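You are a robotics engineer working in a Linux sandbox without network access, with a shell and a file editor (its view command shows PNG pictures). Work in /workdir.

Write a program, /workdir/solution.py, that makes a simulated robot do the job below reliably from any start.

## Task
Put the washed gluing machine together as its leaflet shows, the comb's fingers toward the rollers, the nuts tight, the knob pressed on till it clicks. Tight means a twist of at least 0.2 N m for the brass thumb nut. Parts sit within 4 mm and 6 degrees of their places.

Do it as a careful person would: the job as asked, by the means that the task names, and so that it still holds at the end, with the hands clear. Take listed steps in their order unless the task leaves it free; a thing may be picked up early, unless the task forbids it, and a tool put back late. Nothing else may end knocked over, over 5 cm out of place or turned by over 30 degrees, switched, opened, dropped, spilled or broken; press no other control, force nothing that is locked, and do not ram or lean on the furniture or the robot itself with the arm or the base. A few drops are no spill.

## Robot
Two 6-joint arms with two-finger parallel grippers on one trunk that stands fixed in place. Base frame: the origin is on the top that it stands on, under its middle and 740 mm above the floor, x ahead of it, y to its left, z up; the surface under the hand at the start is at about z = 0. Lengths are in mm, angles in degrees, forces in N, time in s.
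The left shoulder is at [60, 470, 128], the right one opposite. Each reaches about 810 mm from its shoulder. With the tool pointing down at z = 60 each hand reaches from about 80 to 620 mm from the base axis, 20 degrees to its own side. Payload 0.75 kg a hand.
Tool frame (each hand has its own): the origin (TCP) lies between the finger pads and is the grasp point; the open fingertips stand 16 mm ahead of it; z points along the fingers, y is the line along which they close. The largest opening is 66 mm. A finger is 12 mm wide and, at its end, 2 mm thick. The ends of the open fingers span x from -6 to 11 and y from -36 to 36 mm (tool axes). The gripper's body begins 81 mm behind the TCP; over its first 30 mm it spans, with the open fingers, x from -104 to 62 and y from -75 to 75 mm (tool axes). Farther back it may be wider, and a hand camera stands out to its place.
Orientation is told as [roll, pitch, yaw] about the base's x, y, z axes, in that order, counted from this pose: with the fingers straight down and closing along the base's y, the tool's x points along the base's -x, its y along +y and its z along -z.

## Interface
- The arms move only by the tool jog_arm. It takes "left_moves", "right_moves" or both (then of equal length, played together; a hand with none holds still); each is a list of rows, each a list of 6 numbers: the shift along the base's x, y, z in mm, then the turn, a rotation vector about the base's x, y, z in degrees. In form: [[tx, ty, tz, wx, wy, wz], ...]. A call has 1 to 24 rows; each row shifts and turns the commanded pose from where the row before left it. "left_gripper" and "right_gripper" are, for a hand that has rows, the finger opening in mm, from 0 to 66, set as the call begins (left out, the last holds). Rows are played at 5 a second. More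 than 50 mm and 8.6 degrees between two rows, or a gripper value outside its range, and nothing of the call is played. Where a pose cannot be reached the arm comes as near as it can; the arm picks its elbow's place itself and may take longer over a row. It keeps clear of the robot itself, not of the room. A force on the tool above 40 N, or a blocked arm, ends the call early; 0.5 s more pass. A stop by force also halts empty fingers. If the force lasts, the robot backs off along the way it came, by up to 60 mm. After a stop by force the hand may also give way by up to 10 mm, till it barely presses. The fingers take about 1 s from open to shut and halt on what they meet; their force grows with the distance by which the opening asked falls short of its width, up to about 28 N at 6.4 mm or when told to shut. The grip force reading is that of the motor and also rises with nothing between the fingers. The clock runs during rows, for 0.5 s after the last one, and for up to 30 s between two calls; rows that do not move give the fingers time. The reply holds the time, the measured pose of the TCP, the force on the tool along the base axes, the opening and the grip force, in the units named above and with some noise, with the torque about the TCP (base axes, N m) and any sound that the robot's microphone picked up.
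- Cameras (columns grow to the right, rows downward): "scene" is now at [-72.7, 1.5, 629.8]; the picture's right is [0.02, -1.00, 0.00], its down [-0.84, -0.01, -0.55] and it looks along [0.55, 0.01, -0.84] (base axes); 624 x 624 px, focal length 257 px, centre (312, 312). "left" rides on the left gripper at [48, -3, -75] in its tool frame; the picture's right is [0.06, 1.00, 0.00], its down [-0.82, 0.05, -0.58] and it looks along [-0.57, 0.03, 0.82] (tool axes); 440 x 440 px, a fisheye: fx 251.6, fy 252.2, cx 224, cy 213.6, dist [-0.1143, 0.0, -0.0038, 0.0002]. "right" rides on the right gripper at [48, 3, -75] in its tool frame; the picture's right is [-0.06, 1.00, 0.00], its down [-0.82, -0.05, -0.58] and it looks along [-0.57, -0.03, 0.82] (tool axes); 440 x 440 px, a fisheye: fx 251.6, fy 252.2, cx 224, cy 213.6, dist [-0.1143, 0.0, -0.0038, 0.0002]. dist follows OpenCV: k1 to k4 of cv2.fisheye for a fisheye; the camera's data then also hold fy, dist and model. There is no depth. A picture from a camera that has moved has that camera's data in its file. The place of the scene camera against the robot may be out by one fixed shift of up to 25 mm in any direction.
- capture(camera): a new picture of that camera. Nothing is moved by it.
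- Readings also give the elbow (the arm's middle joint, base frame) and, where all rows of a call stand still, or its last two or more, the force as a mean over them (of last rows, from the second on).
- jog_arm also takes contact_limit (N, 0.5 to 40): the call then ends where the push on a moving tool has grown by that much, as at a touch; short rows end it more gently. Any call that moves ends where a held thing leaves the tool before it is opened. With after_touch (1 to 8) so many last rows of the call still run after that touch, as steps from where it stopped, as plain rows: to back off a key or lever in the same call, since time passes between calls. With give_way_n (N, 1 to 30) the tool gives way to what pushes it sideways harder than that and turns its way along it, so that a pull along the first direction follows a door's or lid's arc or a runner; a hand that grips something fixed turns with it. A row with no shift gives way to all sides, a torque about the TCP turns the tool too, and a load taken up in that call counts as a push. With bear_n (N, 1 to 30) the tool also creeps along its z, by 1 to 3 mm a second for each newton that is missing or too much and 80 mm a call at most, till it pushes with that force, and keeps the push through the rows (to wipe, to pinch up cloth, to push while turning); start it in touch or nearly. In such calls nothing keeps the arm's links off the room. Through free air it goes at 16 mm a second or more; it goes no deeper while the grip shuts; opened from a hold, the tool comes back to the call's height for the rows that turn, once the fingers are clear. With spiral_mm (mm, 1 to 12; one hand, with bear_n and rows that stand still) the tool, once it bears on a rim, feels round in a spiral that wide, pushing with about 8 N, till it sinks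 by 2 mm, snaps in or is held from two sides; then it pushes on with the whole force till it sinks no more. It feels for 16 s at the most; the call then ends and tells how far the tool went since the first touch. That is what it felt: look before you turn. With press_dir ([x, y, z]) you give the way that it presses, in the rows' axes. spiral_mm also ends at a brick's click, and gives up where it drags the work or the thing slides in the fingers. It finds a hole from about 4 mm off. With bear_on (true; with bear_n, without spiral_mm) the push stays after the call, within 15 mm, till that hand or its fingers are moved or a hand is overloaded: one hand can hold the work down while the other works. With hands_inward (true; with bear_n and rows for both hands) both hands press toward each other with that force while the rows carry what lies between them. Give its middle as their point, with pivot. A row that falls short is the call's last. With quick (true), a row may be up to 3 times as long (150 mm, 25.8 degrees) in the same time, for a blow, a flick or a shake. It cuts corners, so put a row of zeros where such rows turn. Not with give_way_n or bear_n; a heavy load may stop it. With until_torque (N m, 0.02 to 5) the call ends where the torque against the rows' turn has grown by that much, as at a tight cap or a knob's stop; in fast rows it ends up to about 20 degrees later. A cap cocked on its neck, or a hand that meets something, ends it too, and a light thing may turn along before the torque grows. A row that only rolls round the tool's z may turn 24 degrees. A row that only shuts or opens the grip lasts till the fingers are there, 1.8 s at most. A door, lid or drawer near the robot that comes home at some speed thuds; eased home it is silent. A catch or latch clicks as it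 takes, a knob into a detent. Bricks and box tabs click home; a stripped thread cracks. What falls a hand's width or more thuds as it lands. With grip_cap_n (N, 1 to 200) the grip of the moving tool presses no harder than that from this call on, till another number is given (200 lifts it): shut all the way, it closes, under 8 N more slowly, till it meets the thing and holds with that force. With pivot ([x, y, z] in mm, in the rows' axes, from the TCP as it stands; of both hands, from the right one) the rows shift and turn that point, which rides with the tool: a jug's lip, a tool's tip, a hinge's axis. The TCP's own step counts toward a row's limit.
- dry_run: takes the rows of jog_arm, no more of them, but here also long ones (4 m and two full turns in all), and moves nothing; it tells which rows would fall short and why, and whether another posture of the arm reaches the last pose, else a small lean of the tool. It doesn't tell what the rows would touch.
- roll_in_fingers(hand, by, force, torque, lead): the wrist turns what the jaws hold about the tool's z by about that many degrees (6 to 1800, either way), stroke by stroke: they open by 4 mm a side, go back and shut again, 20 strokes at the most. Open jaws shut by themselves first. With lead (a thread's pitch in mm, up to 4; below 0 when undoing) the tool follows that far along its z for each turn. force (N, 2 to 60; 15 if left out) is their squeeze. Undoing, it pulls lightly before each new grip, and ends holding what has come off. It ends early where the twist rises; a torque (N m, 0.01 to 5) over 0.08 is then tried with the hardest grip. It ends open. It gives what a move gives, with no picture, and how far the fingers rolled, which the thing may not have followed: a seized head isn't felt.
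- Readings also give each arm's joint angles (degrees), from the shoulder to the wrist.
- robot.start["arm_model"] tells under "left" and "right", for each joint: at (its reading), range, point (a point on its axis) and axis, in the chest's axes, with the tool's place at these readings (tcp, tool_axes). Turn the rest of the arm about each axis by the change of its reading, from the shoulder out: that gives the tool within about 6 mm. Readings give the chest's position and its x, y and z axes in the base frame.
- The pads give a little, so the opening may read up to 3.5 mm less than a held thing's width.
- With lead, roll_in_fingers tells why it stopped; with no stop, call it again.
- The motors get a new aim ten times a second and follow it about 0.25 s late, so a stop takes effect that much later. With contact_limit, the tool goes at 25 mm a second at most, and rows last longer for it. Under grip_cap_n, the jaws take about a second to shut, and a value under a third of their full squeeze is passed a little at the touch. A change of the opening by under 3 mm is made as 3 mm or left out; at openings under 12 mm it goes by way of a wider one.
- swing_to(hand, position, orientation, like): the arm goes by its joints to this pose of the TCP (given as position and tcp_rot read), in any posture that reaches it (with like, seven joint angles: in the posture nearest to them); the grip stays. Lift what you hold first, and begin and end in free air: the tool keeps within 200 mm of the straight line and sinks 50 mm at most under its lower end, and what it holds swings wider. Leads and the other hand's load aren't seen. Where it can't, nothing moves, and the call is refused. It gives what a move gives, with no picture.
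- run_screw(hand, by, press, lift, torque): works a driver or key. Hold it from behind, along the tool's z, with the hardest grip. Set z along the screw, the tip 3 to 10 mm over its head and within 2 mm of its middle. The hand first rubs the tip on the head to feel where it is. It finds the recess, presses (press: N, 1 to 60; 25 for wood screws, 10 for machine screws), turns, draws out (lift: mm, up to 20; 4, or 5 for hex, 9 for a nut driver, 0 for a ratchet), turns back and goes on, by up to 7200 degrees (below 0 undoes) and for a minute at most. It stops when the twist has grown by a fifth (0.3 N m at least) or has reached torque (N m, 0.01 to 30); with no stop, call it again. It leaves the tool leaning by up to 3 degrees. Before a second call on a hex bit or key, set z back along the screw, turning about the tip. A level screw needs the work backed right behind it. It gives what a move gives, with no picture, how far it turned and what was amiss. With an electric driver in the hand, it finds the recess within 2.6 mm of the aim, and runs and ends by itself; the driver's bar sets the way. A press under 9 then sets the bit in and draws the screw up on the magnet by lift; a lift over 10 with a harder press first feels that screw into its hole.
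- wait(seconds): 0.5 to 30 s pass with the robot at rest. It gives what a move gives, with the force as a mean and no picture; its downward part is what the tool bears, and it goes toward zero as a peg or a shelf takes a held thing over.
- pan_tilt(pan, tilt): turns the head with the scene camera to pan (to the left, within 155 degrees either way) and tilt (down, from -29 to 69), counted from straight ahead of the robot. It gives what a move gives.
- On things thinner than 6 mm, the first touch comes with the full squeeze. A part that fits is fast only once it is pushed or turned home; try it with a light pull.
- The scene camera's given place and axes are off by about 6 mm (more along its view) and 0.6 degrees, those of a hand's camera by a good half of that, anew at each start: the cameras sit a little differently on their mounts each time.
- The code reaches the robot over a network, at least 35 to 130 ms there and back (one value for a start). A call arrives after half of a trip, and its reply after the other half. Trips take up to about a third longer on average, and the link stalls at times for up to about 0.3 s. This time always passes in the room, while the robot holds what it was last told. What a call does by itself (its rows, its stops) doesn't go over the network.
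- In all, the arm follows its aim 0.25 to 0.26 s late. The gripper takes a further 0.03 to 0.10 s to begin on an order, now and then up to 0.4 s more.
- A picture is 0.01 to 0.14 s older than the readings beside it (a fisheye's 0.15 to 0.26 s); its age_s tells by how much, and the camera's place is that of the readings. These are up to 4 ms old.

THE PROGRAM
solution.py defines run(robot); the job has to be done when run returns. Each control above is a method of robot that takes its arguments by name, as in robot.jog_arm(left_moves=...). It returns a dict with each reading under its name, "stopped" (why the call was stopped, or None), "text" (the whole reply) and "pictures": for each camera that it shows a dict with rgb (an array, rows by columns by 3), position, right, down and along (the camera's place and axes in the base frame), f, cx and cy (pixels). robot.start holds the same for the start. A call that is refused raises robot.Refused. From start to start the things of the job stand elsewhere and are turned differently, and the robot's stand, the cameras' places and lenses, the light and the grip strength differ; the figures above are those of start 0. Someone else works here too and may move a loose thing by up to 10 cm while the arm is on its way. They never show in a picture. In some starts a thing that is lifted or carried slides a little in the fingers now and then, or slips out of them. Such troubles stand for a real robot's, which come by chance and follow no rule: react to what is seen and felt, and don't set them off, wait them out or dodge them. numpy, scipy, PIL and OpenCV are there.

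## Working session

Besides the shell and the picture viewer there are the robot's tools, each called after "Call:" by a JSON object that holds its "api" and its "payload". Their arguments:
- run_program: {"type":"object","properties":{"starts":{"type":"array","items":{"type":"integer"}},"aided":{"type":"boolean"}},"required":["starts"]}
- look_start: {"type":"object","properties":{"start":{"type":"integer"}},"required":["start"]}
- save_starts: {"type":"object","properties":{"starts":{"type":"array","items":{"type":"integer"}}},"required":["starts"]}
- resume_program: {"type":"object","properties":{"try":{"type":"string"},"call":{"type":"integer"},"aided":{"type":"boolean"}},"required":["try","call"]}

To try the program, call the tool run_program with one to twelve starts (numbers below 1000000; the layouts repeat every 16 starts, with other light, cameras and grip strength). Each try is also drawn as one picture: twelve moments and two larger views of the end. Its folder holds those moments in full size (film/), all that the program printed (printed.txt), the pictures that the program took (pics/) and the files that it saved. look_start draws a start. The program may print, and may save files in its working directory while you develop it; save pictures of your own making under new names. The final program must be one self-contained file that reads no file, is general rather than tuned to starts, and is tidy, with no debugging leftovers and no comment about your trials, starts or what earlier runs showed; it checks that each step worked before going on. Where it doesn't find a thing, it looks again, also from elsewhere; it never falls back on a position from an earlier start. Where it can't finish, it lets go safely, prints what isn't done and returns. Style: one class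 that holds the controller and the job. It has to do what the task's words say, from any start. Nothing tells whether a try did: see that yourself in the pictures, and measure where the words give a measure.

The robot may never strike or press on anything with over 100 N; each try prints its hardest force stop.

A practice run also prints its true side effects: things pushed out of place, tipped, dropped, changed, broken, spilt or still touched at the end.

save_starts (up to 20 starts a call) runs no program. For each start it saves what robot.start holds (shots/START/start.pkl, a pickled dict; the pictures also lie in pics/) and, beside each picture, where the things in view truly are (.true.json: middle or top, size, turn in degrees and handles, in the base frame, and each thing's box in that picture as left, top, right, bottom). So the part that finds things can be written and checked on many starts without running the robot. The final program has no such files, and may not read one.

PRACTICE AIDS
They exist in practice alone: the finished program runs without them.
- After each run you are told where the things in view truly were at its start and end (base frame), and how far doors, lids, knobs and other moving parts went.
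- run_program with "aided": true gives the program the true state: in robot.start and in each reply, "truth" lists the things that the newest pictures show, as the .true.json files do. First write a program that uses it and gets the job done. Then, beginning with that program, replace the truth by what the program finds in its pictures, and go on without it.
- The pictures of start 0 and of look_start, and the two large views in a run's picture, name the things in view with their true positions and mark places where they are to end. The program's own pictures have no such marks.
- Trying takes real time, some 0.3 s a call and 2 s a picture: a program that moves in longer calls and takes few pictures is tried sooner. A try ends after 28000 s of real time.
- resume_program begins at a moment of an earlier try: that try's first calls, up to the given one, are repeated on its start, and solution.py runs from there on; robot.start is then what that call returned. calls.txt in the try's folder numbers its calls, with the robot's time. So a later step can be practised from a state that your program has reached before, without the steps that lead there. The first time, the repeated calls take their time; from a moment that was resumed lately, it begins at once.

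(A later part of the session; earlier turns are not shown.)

View /tmp/a.png

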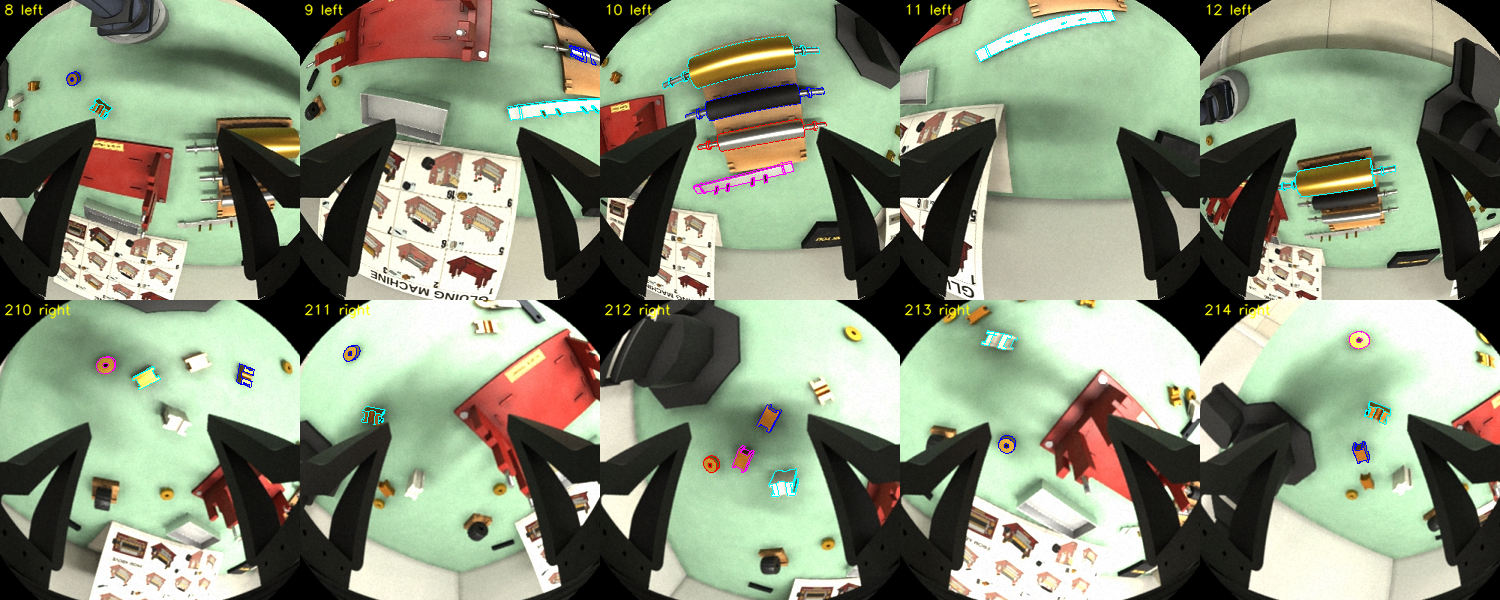

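```bash
cd /workdir; wc -l src/*.py; cat src/10_geometry.py src/20_models.py
```

```text
   283 src/10_geometry.py
   136 src/20_models.py
   272 src/30_vision.py
   213 src/35_detect.py
    62 src/40_table.py
   172 src/45_plan.py
   381 src/50_control.py
   501 src/60_handle.py
  2020 total
"""Put the gluing machine together with two soft arms and their cameras.

Lengths are in mm and angles in degrees.  Poses are 4 x 4 matrices; "world" is the robot's base
frame, "machine" has its origin on the table under the middle slots, x to the rear, y to the left.
"""
import contextlib
import functools
import itertools
import math
from types import SimpleNamespace as Record

import cv2
import numpy as np
from scipy.spatial.transform import Rotation

AXES = np.eye(3)
Setback = RuntimeError  # a step did not go as planned and has to be taken up again


# ---------------------------------------------------------------------------------- poses

def rigid(rotation, at=(0, 0, 0)):
    matrix = np.eye(4)
    matrix[:3, :3], matrix[:3, 3] = rotation, at
    return matrix


def spin(axis, angle):
    """Rotation matrix about the x (0), y (1) or z (2) axis."""
    c, s = math.cos(math.radians(angle)), math.sin(math.radians(angle))
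    return np.array((((1, 0, 0), (0, c, -s), (0, s, c)), ((c, 0, s), (0, 1, 0), (-s, 0, c)),
                     ((c, -s, 0), (s, c, 0), (0, 0, 1)))[axis])


def pose(x=0, y=0, z=0, roll=0, pitch=0, yaw=0):
    return rigid(spin(2, yaw) @ spin(1, pitch) @ spin(0, roll), (x, y, z))


def inverse(matrix):
    return rigid(matrix[:3, :3].T, -matrix[:3, 3] @ matrix[:3, :3])


def carry(matrix, points):
    return points @ matrix[:3, :3].T + matrix[:3, 3]


def twist(step):
    """The pose made of a shift and a rotation vector."""
    return rigid(Rotation.from_rotvec(step[3:], degrees=True).as_matrix(), step[:3])


def between(first, second):
    """Shift and rotation vector, in the outer axes, that lead from one pose to another."""
    turn = Rotation.from_matrix(second[:3, :3] @ first[:3, :3].T).as_rotvec(degrees=True)
    return np.r_[second[:3, 3] - first[:3, 3], turn]


def moved(matrix, step):
    """The pose shifted, and turned about its own origin, in the outer axes."""
    return rigid(twist(step)[:3, :3] @ matrix[:3, :3], matrix[:3, 3] + step[:3])


def lifted(matrix, height):
    return rigid(matrix[:3, :3], matrix[:3, 3] + (0, 0, height))


def norm(vector):
    return np.linalg.norm(vector, axis=-1)


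def unit(vector):
    return vector / norm(vector)[..., None]


def spread(sigmas, rotation=AXES):
    """Covariance of a small pose change whose deviations are given along the rotation's axes."""
    both = np.kron(np.eye(2), rotation)
    return both @ np.diag(np.square(sigmas)) @ both.T


# ---------------------------------------------------------------------------------- the arms

SHOULDERS = {"left": np.array((60., 470, 128)), "right": np.array((60., -470, 128))}
UPPER_ARM, FOREARM, HAND = 305.94, 300.0, 199.8
UPPER_CORNERS = np.array(((-22, 40, 0), (-22, -40, 0)))  # of the housing at the upper arm's bend
JOINT_RANGE = np.array(((-135, -62, 14, -100, 14, -168), (135, 78, 150, 100, 121, 168)))
AIM_RANGE = JOINT_RANGE + np.array(((-5,), (5,)))
FRICTION = np.array((0.28, 0.55, 0.42, 0.12, 0.15, 0.28))  # how far each joint trails its aim
SOFTNESS = np.array((0.72, 0.22, 0.22, 0.75, 0.5, 0.6))  # and how far it gives, per N m
TIP = np.array((3.9, 0, 15.2))  # middle of the fingertips, tool axes
DOWN = pose(pitch=180)


def limbs(hand, q):
    """Elbow, wrist and tool pose at these joint angles."""
    upper = spin(2, q[0]) @ spin(1, q[1])
    fore = upper @ spin(1, q[2])
    elbow = SHOULDERS[hand] + UPPER_ARM * upper[:, 2]
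    wrist = elbow + FOREARM * fore[:, 2]
    rotation = fore @ spin(2, q[3]) @ spin(1, q[4]) @ spin(2, q[5])
    return elbow, wrist, rigid(rotation, wrist + HAND * rotation[:, 2])


def forward(hand, q):
    return limbs(hand, q)[2]


def joints(hand, tool):
    """Elbow-up joint angles for a tool pose; out of reach, those of the stretched arm."""
    x, y, z = tool[:3, 3] - HAND * tool[:3, 2] - SHOULDERS[hand]
    cosine = (x * x + y * y + z * z - UPPER_ARM ** 2 - FOREARM ** 2) / (2 * UPPER_ARM * FOREARM)
    bend = math.acos(min(max(cosine, -1), 1))
    lean = math.atan2(math.hypot(x, y), z) - math.atan2(
        FOREARM * math.sin(bend), UPPER_ARM + FOREARM * math.cos(bend))
    arm = np.degrees((math.atan2(y, x), lean, bend))
    m = (spin(2, arm[0]) @ spin(1, arm[1] + arm[2])).T @ tool[:3, :3]
    return np.r_[arm, np.degrees((math.atan2(m[1, 2], m[0, 2]), math.acos(min(m[2, 2], 1)),
                                  math.atan2(m[2, 1], -m[2, 0])))]


def in_rows(hand, start, end):
    """Joint angles on the way to the end, in steps that are short enough for a row."""
    step = between(forward(hand, start), forward(hand, end))
    turn = norm(step[3:]) / (8.2 if norm(step[:3]) > 1e-6 else 23)
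    return np.linspace(start, end, int(max(norm(step[:3]) / 46, turn)) + 2)[1:]


def giving(hand, q, point, force):
    """How far beyond these joint angles the aims must lie for a point of the tool to push with a force."""
    levers = [carry(forward(hand, q + step), point) - carry(forward(hand, q), point) for step in 0.01 * np.eye(6)]
    return SOFTNESS * (np.array(levers) @ force) / math.radians(0.01) / 1000


def in_range(q):
    return bool(np.all((q > JOINT_RANGE[0]) & (q < JOINT_RANGE[1])))


def confined(q, limits):
    """Joint angles brought within limits; an arm that is stretched too far keeps its direction."""
    return np.clip(q + max(limits[0, 2] - q[2], 0) * np.array((0, -0.5, 1, 0, -0.5, 0)), *limits)


def flexed(q, errors):
    """True joint angles from the motors' readings: offsets plus give under the hand's weight."""
    a, b, c, d = np.radians((q[1], q[1] + q[2], q[3], q[4]))
    weight = (0, math.sin(a) + math.sin(b), math.sin(b), -math.sin(b) * math.sin(c) * math.sin(d),
              math.sin(b) * math.cos(c) * math.cos(d) + math.cos(b) * math.sin(d), 0)
    return q + errors[:6] + errors[6:12] * weight


def finger_section(z, gap):
    """Corners of one finger's cross-section at this z of the tool."""
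    back = TIP[2] - z
    near = np.interp(back, (0, 59, 67), (8.7, 20.5, 31.5))
    inner, outer = gap / 2 + 0.1 * back, gap / 2 + min(2.1 + 0.44 * back, 28)
    far = max(-1 - 0.366 * back, -28)
    return np.array(((far, inner, z), (near, inner, z), (near, outer, z), (far, outer, z)))


def grid(*spans, step):
    """Points on the surface of a box."""
    ticks = [np.linspace(a, b, int((b - a) / step) + 2) for a, b in spans]
    points = np.stack(np.meshgrid(*ticks), -1).reshape(-1, len(spans))
    return points[(np.abs(points[..., None] - np.array(spans)) < 1e-6).any((1, 2))]


HAND_BODY = np.vstack([grid(*box, step=7) for box in (
    ((-24, 26), (-76, 76), (-116, -74)), ((-105, -56), (-23, 23), (-138, -96)),
    ((33, 63), (-14, 14), (-98, -66)))] + [grid((-40, 40), (-35, 35), (-235, -116), step=14)])


@functools.lru_cache(None)
def hand_points(gap):
    """Points all over the gripper, in tool axes."""
    points = [HAND_BODY]
    for z in np.r_[TIP[2] + 0.5, 13:-12:-4, -12:-82:-7]:
        (x0, y0, _), _, (x1, y1, _), _ = finger_section(z, gap)
        ring = grid((x0, x1), (y0, y1), step=3.5 if z > -12 else 6)
        points += [np.c_[ring * (1, side), np.full(len(ring), z)] for side in (1, -1)]
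    return np.vstack(points)


# ---------------------------------------------------------------------------------- shapes

def across(axis):
    return [a for a in range(3) if a != axis]


def circle(rod, level, count):
    """Points and tangents on a rod's rim; a rod is (axis, a, b, low, high, radius)."""
    axis, a, b, _, _, radius = rod
    u, v = AXES[across(axis)]
    turn = (np.arange(count)[:, None] + 0.5) * 2 * np.pi / count
    return ((a + radius * np.cos(turn)) * u + (b + radius * np.sin(turn)) * v + level * AXES[axis],
            np.cos(turn) * v - np.sin(turn) * u)


def line(start, end, step):
    count = max(round(norm(end - start) / step), 1)
    return (start + np.outer((np.arange(count) + 0.5) / count, end - start),
            np.tile(unit(end - start), (count, 1)))


def inside(shape, points):
    def within(rod):
        axis, a, b, low, high, radius = rod
        return ((norm(points[:, across(axis)] - (a, b)) < radius)
                & (points[:, axis] > low) & (points[:, axis] < high))

    solid = ((points[:, None] > shape.boxes[..., 0])
             & (points[:, None] < shape.boxes[..., 1])).all(2).any(1)
    for rod in shape.rods:
        solid |= within(rod)
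    for rod in shape.holes:
        solid &= ~within(rod)
    return solid


def make_shape(boxes=(), rods=(), holes=(), lines=(), step=1.5):
    """A solid of boxes and rods less bored holes, with its sharp edges and its convex pieces."""
    def ordered(rod):
        return (*rod[:3], *sorted(rod[3:5]), rod[5])

    def chunks(low, high):
        ticks = np.linspace(low, high, int((high - low) / 45) + 2)
        return list(zip(ticks, ticks[1:]))

    shape = Record(boxes=np.sort(np.reshape(boxes, (-1, 3, 2)).astype(float)), step=step, pieces=[],
                   rods=[ordered(rod) for rod in rods], holes=[ordered(rod) for rod in holes])
    edges = [line(np.array(a, float), np.array(b, float), step) for a, b in lines]
    for box in shape.boxes:
        corners = np.array(list(itertools.product(*box)))
        edges += [line(a, b, step) for a, b in itertools.combinations(corners, 2)
                  if np.count_nonzero(a != b) == 1]
        shape.pieces += [np.array(list(itertools.product(*spans)))
                         for spans in itertools.product(*(chunks(*span) for span in box))]
    for rod in shape.rods + shape.holes:
        edges += [circle(rod, end, max(round(6.3 * rod[5] / step), 8)) for end in rod[3:5]]
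    for rod in shape.rods:
        shape.pieces += [np.vstack([circle(rod, end, 16)[0] for end in ends])
                         for ends in chunks(*rod[3:5])]
    points, tangents = map(np.vstack, zip(*edges))
    u = unit(np.cross(tangents, (0.53, 0.31, 0.79)))
    v = np.cross(tangents, u)
    filled = sum(inside(shape, points + 0.25 * (math.cos(t) * u + math.sin(t) * v)).astype(int)
                 for t in np.arange(16) * np.pi / 8)
    sharp = (filled % 16 > 0) & (np.abs(filled - 8) > 1)
    shape.points, shape.tangents = points[sharp], tangents[sharp]
    return shape


def outline(shape, eye):
    """Edge points and tangents of a shape, with the rods' contours as seen from the eye."""
    edges = [(shape.points, shape.tangents)]
    for axis, a, b, low, high, radius in shape.rods:
        u, v = AXES[across(axis)]
        da, db = eye @ u - a, eye @ v - b
        for side in (1, -1):
            turn = math.atan2(db, da) + side * math.acos(min(radius / math.hypot(da, db), 1))
            foot = (a + radius * math.cos(turn)) * u + (b + radius * math.sin(turn)) * v
            edges.append(line(foot + low * AXES[axis], foot + high * AXES[axis], shape.step))
    return map(np.vstack, zip(*edges))


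def hidden(shape, eye, points, shrink=0.15):
    """Which points the shape hides from the eye."""
    ray = points - eye
    ray[np.abs(ray) < 1e-9] = 1e-9
    mask = np.zeros(len(points), bool)
    for box in shape.boxes:
        near, far = (box[:, 0] + shrink - eye) / ray, (box[:, 1] - shrink - eye) / ray
        enter, leave = np.minimum(near, far).max(1), np.maximum(near, far).min(1)
        mask |= (enter < leave) & (enter < 1) & (leave > 0)
    for axis, a, b, low, high, radius in shape.rods:
        flat, offset = ray[:, across(axis)], eye[across(axis)] - (a, b)
        square, mixed = (flat * flat).sum(1), flat @ offset
        root = np.sqrt(np.maximum(mixed ** 2 - square * (offset @ offset - (radius - shrink) ** 2), 0))
        near, far = (np.array([[low + shrink], [high - shrink]]) - eye[axis]) / ray[:, axis]
        enter = np.maximum((-mixed - root) / square, np.minimum(near, far))
        leave = np.minimum((root - mixed) / square, np.maximum(near, far))
        mask |= (enter < leave) & (enter < 1) & (leave > 0)
    return mask


# ---------------------------------------------------------------------------------- the machine

SIDES = (1, -1)
PLATE = ((-62, -49.6, 74), (-49.6, -42.4, 56), (-42.4, -34, 74), (-34, -12.6, 111),
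         (-12.6, 12.6, 36), (12.6, 34, 111), (34, 37.4, 74), (37.4, 46.6, 48),
         (46.6, 62, 74))  # a side plate's columns: from x, to x, top
FRAME = make_shape(
    [(-72, 72, -125, 125, 0, 8)]
    + [(a, b, 95 * side, 105 * side, 8, top) for side in SIDES for a, b, top in PLATE],
    [(2, x, 100 * side, 111, 133.5, 3) for side in SIDES for x in (-25, 25)], step=2.5)


def make_kind(name, colour, count, shape, plan, rests, grips, flips=(), axis=None, play=(1.5, 1, 1),
              trim=None, stands=None, falls=()):
    """A sort of part.  Its own axes are those of the machine when it is in place.

    The plan is its rough width and length from above.  A rest is its height, roll and pitch as it is
    laid out, and the play is how far these may be off; the stands are the rests in which it may be
    set down, and the falls those in which it may land.  Flips, and turns about the axis, leave the
    part as it was.  The trim is the colour of its thin pieces, and how far along it they reach.
    """
    turns = [np.eye(4)]
    if axis is not None:
        turns = [rigid(spin(axis, angle)) for angle in range(0, 360, 15)]
    for flip in flips:
        turns += [rigid(spin(flip, 180)) @ turn for turn in turns]
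    coats = [(colour, shape.pieces)]
    if trim:
        thin = [np.sort(np.ptp(piece, axis=0))[1] < 17 and np.abs(piece[:, 1]).max() < trim[1]
                for piece in shape.pieces]
        coats = [(tint, [piece for piece, flag in zip(shape.pieces, thin) if flag == wanted])
                 for tint, wanted in ((colour, False), (trim[0], True))]
    rests, stands, falls = ([pose(0, 0, *rest) for rest in group] for group in (rests, stands or rests, falls))
    return Record(name=name, coats=coats, count=count, shape=shape, plan=plan, grips=grips, holds=None,
                  rests=rests, stands=stands, falls=falls, play=play, axis=axis, turns=turns,
                  cloud=np.unique(np.vstack(shape.pieces + [shape.points[::4]]).round(1), axis=0))


def grip(point, closing, width, cost=0, bite=0):
    """The fingertips reach to a point of a part, or a bite beyond it, and close along this direction."""
    return Record(point=point, closing=closing, width=width, cost=cost, bite=bite)


def block(half, grooves):
    """A bearing or a spacer: a core between two flanges, grooved for the shafts."""
    return make_shape(
        [(-12, 12, -5.85, 5.85, -half, half)] + [(-16, 16, 5.85 * s, 9.5 * s, -half, half) for s in SIDES],
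        holes=[(1, 0, half * end, -9.5, 9.5, 5.6) for end in grooves],
        lines=[((5.6 * s, -9.5, half * end), (5.6 * s, 9.5, half * end)) for s in SIDES for end in grooves])


def roller(body, shaft, collars, right_end=-112):
    return make_shape(rods=[(1, 0, 0, -70, 70, body), (1, 0, 0, right_end, -70, shaft), (1, 0, 0, 70, 112, shaft)]
                      + [(1, 0, 0, *collar) for collar in collars], step=2)


X, Y, Z = AXES
BEARING = make_kind(
    "bearing", "yellow", 4, block(8, (1,)), (28, 22), [(8, 0, 0), (8, 180, 0)],
    [grip((0, 0, 0), Y, 19), grip((0, 0, -2.6), Y, 19), grip((0, 0, 0), X, 32, 8)], (2,),
    stands=[(8, 0, 0), (8, 180, 0), (16, 0, 90)], falls=[(16, 0, 90), (9.5, 90, 0)])
SPACER = make_kind(
    "spacer", "pale", 2, block(21, SIDES), (30, 24), [(21, 0, 0)],
    [grip((0, 0, 9), Y, 19), grip((0, 0, 9), X, 32, 8)], (0, 2), falls=[(16, 0, 90), (9.5, 90, 0)])
CAP = make_kind(
    "cap bar", "black", 2,
    make_shape([(-35, 35, -9, 9, -6, 6)], holes=[(2, 25 * s, 0, -6, 6, 4) for s in SIDES]),
    (70, 18), [(6, 0, 0)], [grip((0, 0, 0), Y, 18, bite=1), grip((0, 0, 0), Z, 12, 8)], (0, 2),
    stands=[(6, 0, 0), (13.5, 45, 0)], falls=[(9, 90, 0)])
NUT = make_kind(
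    "nut", "yellow", 4,
    make_shape(rods=[(2, 0, 0, -3.5, 6.5, 12.45), (2, 0, 0, -6.5, -3.5, 7)], holes=[(2, 0, 0, -6.5, 6.5, 3.6)]),
    (24, 24), [(6.5, 0, 0)], [grip((0, 0, -2.5), Y, 25.5), grip((0, 0, 1.5), Y, 25.5, 6)], axis=2,
    stands=[(6.5, 0, 0), (12.5, 90, 0)], falls=[(6.5, 180, 0), (12.5, 90, 0)])
PAN = make_kind(
    "pan", "pale", 1,
    make_shape([(-34, 34, -80, 80, -14, -12)] + [(32 * s, 34 * s, -80, 80, -12, 14) for s in SIDES]
               + [(-32, 32, 78 * s, 80 * s, -12, 14) for s in SIDES], step=2.5),
    (70, 160), [(14, 0, 0)], [grip((33, 0, 0), X, 2)], (2,))
BRASS = make_kind(
    "brass roller", "yellow", 1, roller(25.8, 5, ((86, 90, 8.2), (-90, -86, 8.2), (-114, -112, 8.2)), -128),
    (52, 140), [(38, 0, 0)], [grip((0, 0, 0), X, 52, bite=5)], axis=1, play=(5, 2, 1), trim=("shaft", 200),
    stands=[(26, 0, 0)], falls=[(26, 0, 0)])
RUBBER = make_kind(
    "rubber roller", "black", 1, roller(16, 5, ((86, 90, 8.2), (-90, -86, 8.2))),
    (32, 140), [(28, 0, 0)], [grip((0, 0, 0), X, 32, bite=5)], (2,), axis=1, play=(5, 2, 1), trim=("shaft", 200),
    stands=[(16, 0, 0)], falls=[(16, 0, 0)])
STEEL = make_kind(
    "steel roller", "mirror", 1, roller(15, 4, ((90.3, 94.2, 7.3), (-94.2, -90.3, 7.3))),
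    (30, 140), [(27, 0, 0)], [grip((0, 0, 0), X, 30, bite=3)], (2,), axis=1, play=(5, 2, 1), trim=("shaft", 200),
    stands=[(15, 0, 0)], falls=[(15, 0, 0)])
COMB = make_kind(
    "comb", "mirror", 1,
    make_shape([(-2.65, 2.65, -111, 111, -11, 11)] + [(-6.3, 6.3, 90.2 * s, 93.5 * s, -11, 11) for s in SIDES]
               + [(2.65, 25, y - 3, y + 3, 1, 3) for y in (-54, -27, 27, 54)], step=2),
    (5, 222), [(13, 0, 0), (24, 0, 0), (10, 0, -90), (15, 0, 44), (18, 0, 130)],
    [grip((0, 0, -2), X, 5.3), grip((10, 0, 2), Y, 60, 25, bite=2), grip((0, 0, 0), Z, 22, 8, bite=1.5)],
    play=(6, 3, 10), trim=("blade", 80),
    stands=[(11, 0, 0), (6.3, 0, -90)], falls=[(11, 180, 0)])
KNOB = make_kind(
    "knob", "black", 1, make_shape(rods=[(1, 0, 0, -14, 14, 20.5)], holes=[(1, 0, 0, 0, 14, 6.2)]),
    (40, 28), [(31, 0, 0)], [grip((0, 0, 0), X, 41, bite=3)], axis=1, play=(3, 3, 1),
    stands=[(20.5, 0, 0)], falls=[(20.5, 0, 0), (14, 90, 0)])
KINDS = (BRASS, RUBBER, STEEL, PAN, COMB, KNOB, CAP, SPACER, BEARING, NUT)


def make_step(kind, seat, gates, past=4, rub=False, back=Z, nudge=(0, 0, 0), drop=0, room=0, slack=3,
              lean=(0, 57)):
    """A part and its seat in the machine.

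    It goes in against 'back' and may catch at the gates, so far short of its seat; it is through
    one when it is seen 'past' it, and some parts may be rubbed through.  Once in, it is nudged by
    so much.  Where the hand has no room at the seat it is let go 'drop' short of it, give or take
    the slack; the hand's pose is planned 'room' above it, leaning by an angle in the span 'lean'.
    """
    hover = max(gates[0] + 25, 155 - seat[2, 3]) if back[2] else gates[0] + 20
    return Record(kind=kind, seat=seat, gate=gates[0], gates=gates, back=back, hover=hover, past=past, rub=rub,
                  nudge=np.array(nudge), drop=drop, room=room, lean=lean, slack=slack, misses=0)


TIGHT = 0.2  # N m, for a nut
STROKE = 160  # the wrist turns a nut from so far on one side to so far on the other
NUT_PAD = TIP - (3, 0, 0)  # a nut has to be held near the tool's axis
STEPS = (  # in the leaflet's order
    [make_step(BEARING, pose(0, 100 * s, 44), [75], nudge=(0, 4 * s, 0), drop=6, room=8, slack=4.5) for s in SIDES]
    + [make_step(PAN, pose(0, 0, 22), [10], past=3, drop=3, room=4, slack=6),
       make_step(BRASS, pose(0, 0, 52), [8.2], past=3, rub=True, slack=5.5),
       make_step(COMB, pose(-46, 0, 67), [18], rub=True),
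       make_step(STEEL, pose(42, 0, 52), [29.3], rub=True, drop=14, room=33, slack=4)]
    + [make_step(SPACER, pose(0, 100 * s, 73), [59], nudge=(0, 4 * s, 0)) for s in SIDES]
    + [make_step(RUBBER, pose(0, 0, 94), [8.2], past=3, rub=True, slack=5.5)]
    + [make_step(BEARING, pose(0, 100 * s, 102, roll=180), [17]) for s in SIDES]
    + [make_step(CAP, pose(0, 100 * s, 117), [22.5, 10], rub=True) for s in SIDES]
    + [make_step(NUT, pose(x, 100 * s, 129.5), [11.5], past=1.6, lean=(0, 3)) for s in SIDES for x in (25, -25)]
    + [make_step(KNOB, pose(0, -127, 52), [15], back=-Y, lean=(25, 57))])
```

```bash
cd /workdir; cat src/30_vision.py
```

```text
# ---------------------------------------------------------------------------------- pictures

MARGIN = 48  # the widest search in a picture, in pixels
GAMMA = 1.8  # a blurred edge lies in its true place only in linear light
BLANK, BURNT, MAT, YELLOW, WOOD, RED, BLACK, DIM, PALE = range(9)  # the tints that pixels are sorted by
EVIDENCE = {"yellow": np.float32((0, 0.1, -1, 1, -0.2, -1, -0.3, -0.3, -0.1)),  # of each tint for a colour
            "pale": np.float32((0, 0.5, -1, -0.5, -0.7, -1, -0.5, 0.3, 1)),
            "mirror": np.float32((0, 0.9, -0.6, -0.5, -0.5, -1, -0.2, 0.3, 1)),
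            "shaft": np.float32((0, 1, -1.5, -0.5, -1, -1, 1, 2, 2)),
            "blade": np.float32((0, 0.5, -2, 5, 0.5, -1, 0, 0, 0)),
            "black": np.float32((0, 0, -1, -1, -0.7, -0.7, 1, 0.7, -0.2))}


def make_view(picture, fingers=None, mat=None):
    """A picture with its lens, its camera's pose as given, and the maps that are read from it."""
    rgb = np.asarray(picture["rgb"], np.float32)
    u, _, v = np.linalg.svd(np.array([picture[k] for k in ("right", "down", "along")], float).T)
    view = Record(pose=rigid(u @ v, picture["position"]), bend=picture.get("dist"), rgb=rgb,
                  focal=np.array((picture["f"], picture.get("fy", picture["f"]))),
                  centre=np.array((picture["cx"], picture["cy"])) - 0.5,
                  light=cv2.GaussianBlur((rgb + 6) ** GAMMA, (0, 0), 0.6))
    view.free = np.zeros(rgb.shape[:2], bool)
    view.free[3:-3, 3:-3] = True
    if view.bend is not None:
        rows, columns = np.indices(view.free.shape)
        view.free &= np.hypot(columns - view.centre[0], rows - view.centre[1]) < 231
    if fingers:
        view.free &= ~finger_mask(view, *fingers)
    paint(view, mat)
    return view


def paint(view, mat=None):
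    """Sort the pixels by their colour beside that of the green mat, and map the edges by direction.

    The mat is the greenest thing in sight, or the one that is like the mat of an earlier view.
    """
    rgb = cv2.GaussianBlur(view.rgb, (0, 0), 0.7) + 12
    logs = np.log(rgb)
    lit = view.free & (rgb[..., 1] > 65) & (rgb.max(2) < 260)
    hues = cv2.blur(logs[..., ::2] - logs[..., 1:2], (5, 5))
    if mat is None:
        alike = lit & (hues[..., 0] < np.percentile(hues[lit, 0], 4) + 0.07)
    else:
        alike = lit & (norm(hues - (mat[::2] - mat[1])) < 0.08)
    view.mat = np.median(logs[alike], 0) if mat is None or alike.sum() > 4000 else mat
    logs -= view.mat
    warm, cool = logs[..., 0] - logs[..., 1], logs[..., 2] - logs[..., 1]
    view.tints = np.select(
        (~view.free,
         (cool < -0.14) & (cool < -0.72 * warm),
         (warm > 0.29) & (cool < -0.2 * warm),
         warm > 0.33,
         logs[..., 1] < -0.85,
         warm + np.maximum(cool, 0) < 0.11,
         rgb.max(2) > 260,
         logs[..., 1] < -0.55),
        (BLANK, YELLOW, WOOD, RED, BLACK, MAT, BURNT, DIM), PALE)
    soft = cv2.GaussianBlur(16 * np.sqrt(view.rgb + 6), (0, 0), 1)
    right, down = (cv2.Sobel(soft, cv2.CV_32F, *order, scale=1 / 8) for order in ((1, 0), (0, 1)))
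    steps = np.array([norm(right * math.cos(t) + down * math.sin(t)) for t in np.arange(8) * np.pi / 8])
    steps = np.maximum(steps - np.roll(steps, 4, 0), 0)
    view.edges = steps / (steps + 6)


def pixels(view, points):
    """Where points in camera axes show."""
    if view.bend is None:
        return points[..., :2] / np.maximum(points[..., 2:], 1) * view.focal + view.centre
    radius = norm(points[..., :2]) + 1e-9
    angle = np.minimum(np.arctan2(radius, points[..., 2]), 1.45)
    bent = angle * np.polyval((*view.bend[::-1], 1), angle * angle)
    return points[..., :2] * (bent / radius)[..., None] * view.focal + view.centre


def project(view, points):
    return pixels(view, carry(inverse(view.pose), points))


def rays(view, places):
    """Unit directions, in camera axes, in which pixels look."""
    flat = (np.asarray(places, float) - view.centre) / view.focal
    bent = norm(flat) + 1e-9
    angle = np.arctan(bent)
    for _ in range(0 if view.bend is None else 12):
        angle = np.minimum(bent / np.polyval((*view.bend[::-1], 1), angle * angle), 1.45)
    return np.concatenate((flat * (np.sin(angle) / bent)[..., None], np.cos(angle)[..., None]), -1)


def on_level(view, places, height):
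    """World points at this height that the pixels show."""
    ray = rays(view, places) @ view.pose[:3, :3].T
    return view.pose[:3, 3] + ray * (height - view.pose[2, 3]) / np.minimum(ray[..., 2:], -0.05)


def sample(mask, places):
    """A picture-sized map at these pixels; zero outside the picture."""
    spots = np.rint(places).astype(int)
    within = ((spots >= 0) & (spots < mask.shape[::-1])).all(-1)
    return mask[spots[..., 1] * within, spots[..., 0] * within] * within


def fill(size, polygons, grow=0):
    mask = np.zeros(size, np.uint8)
    for polygon in polygons:
        cv2.fillConvexPoly(mask, cv2.convexHull(np.rint(polygon * 8).astype(np.int32)), 1, shift=3)
    return cv2.dilate(mask, disc(grow)) > 0


def disc(radius):
    return cv2.getStructuringElement(cv2.MORPH_ELLIPSE, (2 * radius + 1, 2 * radius + 1))


def silhouette(view, shape, place, grow=0):
    seen = inverse(view.pose) @ place
    return fill(view.free.shape, [pixels(view, carry(seen, piece)) for piece in shape.pieces], grow)


def finger_mask(view, mount, gap):
    levels = (TIP[2], 5, -10, -25, -36, -44, -52, -62, -81)
    pieces = [np.vstack((finger_section(a, gap), finger_section(b, gap))) * (1, side, 1)
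              for side in SIDES for a, b in zip(levels, levels[1:])]
    pieces += [np.array(list(itertools.product((-30, 10), (y, y + 20), (-81, -90))))
               for y in range(-80, 80, 20)]
    return fill(view.free.shape, [pixels(view, carry(inverse(mount), p)) for p in pieces], 2)


def edge_peaks(view, points, tangents, reach):
    """Search across model edges (camera axes) for steps in colour.

    Gives the steps' offsets in pixels and their signed sizes, how each offset changes when its
    point moves, and the edge's pixels per mm.
    """
    places = pixels(view, points)
    slopes = np.stack([pixels(view, points + 0.05 * axis) - places for axis in AXES], 2) / 0.05
    along = np.einsum("nij,nj->ni", slopes, tangents)
    scale = norm(along) + 1e-9
    along /= scale[:, None]
    normal = np.c_[-along[:, 1], along[:, 0]]
    offsets = np.arange(-reach - 1, reach + 1.01, 0.5)
    spots = places[:, None] + offsets[:, None] * normal[:, None]
    profile = sum(cv2.remap(view.light, (spots + k * along[:, None]).astype(np.float32), None,
                            cv2.INTER_CUBIC, borderMode=cv2.BORDER_REPLICATE) for k in (-1, 0, 1)) / 3
    change = profile[:, 2:] - profile[:, :-2]
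    size = norm(change)
    before, here, after = size[:, :-2], size[:, 1:-1], size[:, 2:]
    peak = (here > before) & (here >= after)
    found = offsets[2:-2] + 0.25 * (before - after) / np.minimum(before - 2 * here + after, -1e-6)
    root = 16 * np.maximum(profile, 1) ** (0.5 / GAMMA)
    return (found * peak, norm(root[:, 3:-1] - root[:, 1:-3]) * peak * np.sign(change.sum(2))[:, 1:-1],
            np.einsum("ni,nij->nj", normal, slopes), scale)


def solve_edges(found, strength, slopes, weight, stiffness, offset, reach):
    """The small pose change that lays edges on nearby steps, and what the steps tell about it."""
    step = np.zeros(6)
    for width in np.geomspace(0.6 * reach, max(0.2 * reach, 0.6), 6):
        share = strength * np.exp(-0.5 * ((found - (slopes @ step)[:, None]) / width) ** 2)
        total = share.sum(1)
        trust = weight * total / (total + 0.15) / max(width, 1) ** 2
        information = slopes.T @ (slopes * trust[:, None])
        pull = slopes.T @ (trust * (share * found).sum(1) / (total + 1e-9))
        step = np.linalg.solve(information + stiffness, pull - stiffness @ offset)
    hits = (strength * np.exp(-0.5 * ((found - (slopes @ step)[:, None]) / 0.8) ** 2)).max(1)
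    return step, information, hits


def in_sight(view, shape, place, others=()):
    """World points and tangents of those edges of a shape that the picture should show."""
    eye = carry(inverse(place), view.pose[:3, 3])
    points, tangents = outline(shape, eye)
    keep = sample(view.free, project(view, carry(place, points)))
    keep &= norm(np.cross(tangents, unit(points - eye))) > 0.25
    keep[keep] = ~hidden(shape, eye, points[keep])
    points, tangents = carry(place, points[keep]), tangents[keep] @ place[:3, :3].T
    for other, where in others:
        back = inverse(where)
        keep = ~hidden(other, carry(back, view.pose[:3, 3]), carry(back, points), 0)
        points, tangents = points[keep], tangents[keep]
    return points, tangents


def fit_edges(view, shape, guess, doubt, others=(), reaches=(6, 4, 2.5), start=None):
    """Refine a shape's world pose, given with this covariance, on the edges in the picture."""
    fit = Record(pose=guess if start is None else start, score=0, length=0)
    stiffness, turn = np.linalg.inv(doubt), view.pose[:3, :3]
    for reach in reaches:
        points, tangents = in_sight(view, shape, fit.pose, others)
        if len(points) < 8:
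            return Record(pose=guess, score=0, length=0)
        found, size, slopes, scale = edge_peaks(
            view, carry(inverse(view.pose), points), tangents @ turn, reach)
        slopes = slopes @ turn.T
        slopes = np.c_[slopes, np.radians(np.cross(points - fit.pose[:3, 3], slopes))]
        weight = np.minimum(scale * shape.step / 2.5, 1)
        step, fit.information, hits = solve_edges(
            found, size ** 2 / (size ** 2 + 64), slopes, weight / 2, stiffness,
            between(guess, fit.pose), reach)
        fit.pose, fit.length = moved(fit.pose, step), weight.sum()
        fit.score = hits @ weight / fit.length
    return fit


def fit_fingers(view, mount, gap):
    """The camera's true pose in the tool, from the outline of the open, empty fingers."""
    corners = ((8.67, 0, 15.2), (-0.96, 0, 15.2), (-20.4, 5.4, -38), (8.67, 2.1, 15.2), (16.9, 20.2, -26))
    a, b, c, d, e = np.array(corners) + (0, gap / 2, 0)
    points, tangents = map(np.vstack, zip(line(a, b, 1.2), line(b, c, 2), line(e, d, 1.6)))
    points = np.vstack((points, points * (1, -1, 1)))
    tangents = np.vstack((tangents, tangents * (-1, 1, -1)))
    stiffness, tool = np.linalg.inv(spread((5, 5, 5, 0.1, 0.1, 0.1))), inverse(mount)
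    for reach in (24, 14, 8, 4, 2.5):
        seen = carry(tool, points)
        found, size, slopes, _ = edge_peaks(view, seen, tangents @ tool[:3, :3].T, reach)
        size = np.maximum(size, 0)
        step, _, _ = solve_edges(
            found, size ** 2 / (size ** 2 + 225), np.c_[slopes, np.radians(np.cross(seen, slopes))],
            1, stiffness, between(np.eye(4), tool @ mount), reach)
        tool = twist(step) @ tool
    return inverse(tool)


def blobs(mask, least):
    """The connected patches of a mask that have at least so many pixels, largest first."""
    _, labels, stats, _ = cv2.connectedComponentsWithStats(mask.astype(np.uint8))
    areas = stats[1:, cv2.CC_STAT_AREA]
    return [labels == k + 1 for k in np.argsort(-areas) if areas[k] >= least]


def middle(mask):
    return np.argwhere(mask).mean(0)[::-1]


def edge_match(view, shape, place, radius, others=()):
    """How well a shape's edges lie on the picture's, for each shift of up to so many pixels."""
    points, tangents = in_sight(view, shape, place, others)
    places = project(view, points)
    along = project(view, points + 0.1 * tangents) - places
    direction = np.rint(np.arctan2(along[:, 0], -along[:, 1]) * 8 / np.pi).astype(int) % 8
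    if getattr(view, "padded", None) is None:
        view.padded = np.pad((view.edges - 0.25) * view.free, ((0, 0), (MARGIN, MARGIN), (MARGIN, MARGIN)))
    windows = np.lib.stride_tricks.sliding_window_view(view.padded, (2 * radius + 1,) * 2, (1, 2))
    columns, rows = np.rint(places).astype(int).T + MARGIN - radius
    weight = np.float32(np.minimum(norm(along) * 10 * shape.step, 2.5))
    return np.tensordot(weight, windows[direction, rows, columns], 1)


def best_shift(scores):
    row, column = np.unravel_index(scores.argmax(), scores.shape)
    return np.array((column, row)) - len(scores) // 2, scores[row, column]


def shifted(view, place, shift, level=False):
    """A pose moved so that it shows these pixels further on: round the camera, or on its level."""
    spot = project(view, place[:3, 3])
    if level:
        return rigid(place[:3, :3], on_level(view, spot + shift, place[2, 3]))
    turn = np.degrees(np.cross(rays(view, spot), rays(view, spot + shift)))
    return view.pose @ twist(np.r_[0, 0, 0, turn]) @ inverse(view.pose) @ place


def find_frame(view, guess, doubt):
    """The frame's pose in this view when it is only roughly known."""
    starts = []
    for yaw, height in itertools.product(range(-9, 10, 3), (0, -12, 12)):
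        start = lifted(guess @ pose(yaw=yaw), height)
        shift, score = best_shift(edge_match(view, FRAME, start, 45))
        starts.append((score, shifted(view, start, shift)))
    starts.sort(key=lambda pair: -pair[0])
    return max((fit_edges(view, FRAME, guess, doubt, (), (9, 6, 4, 2.5), start) for _, start in starts[:6]),
               key=lambda fit: fit.score)
```

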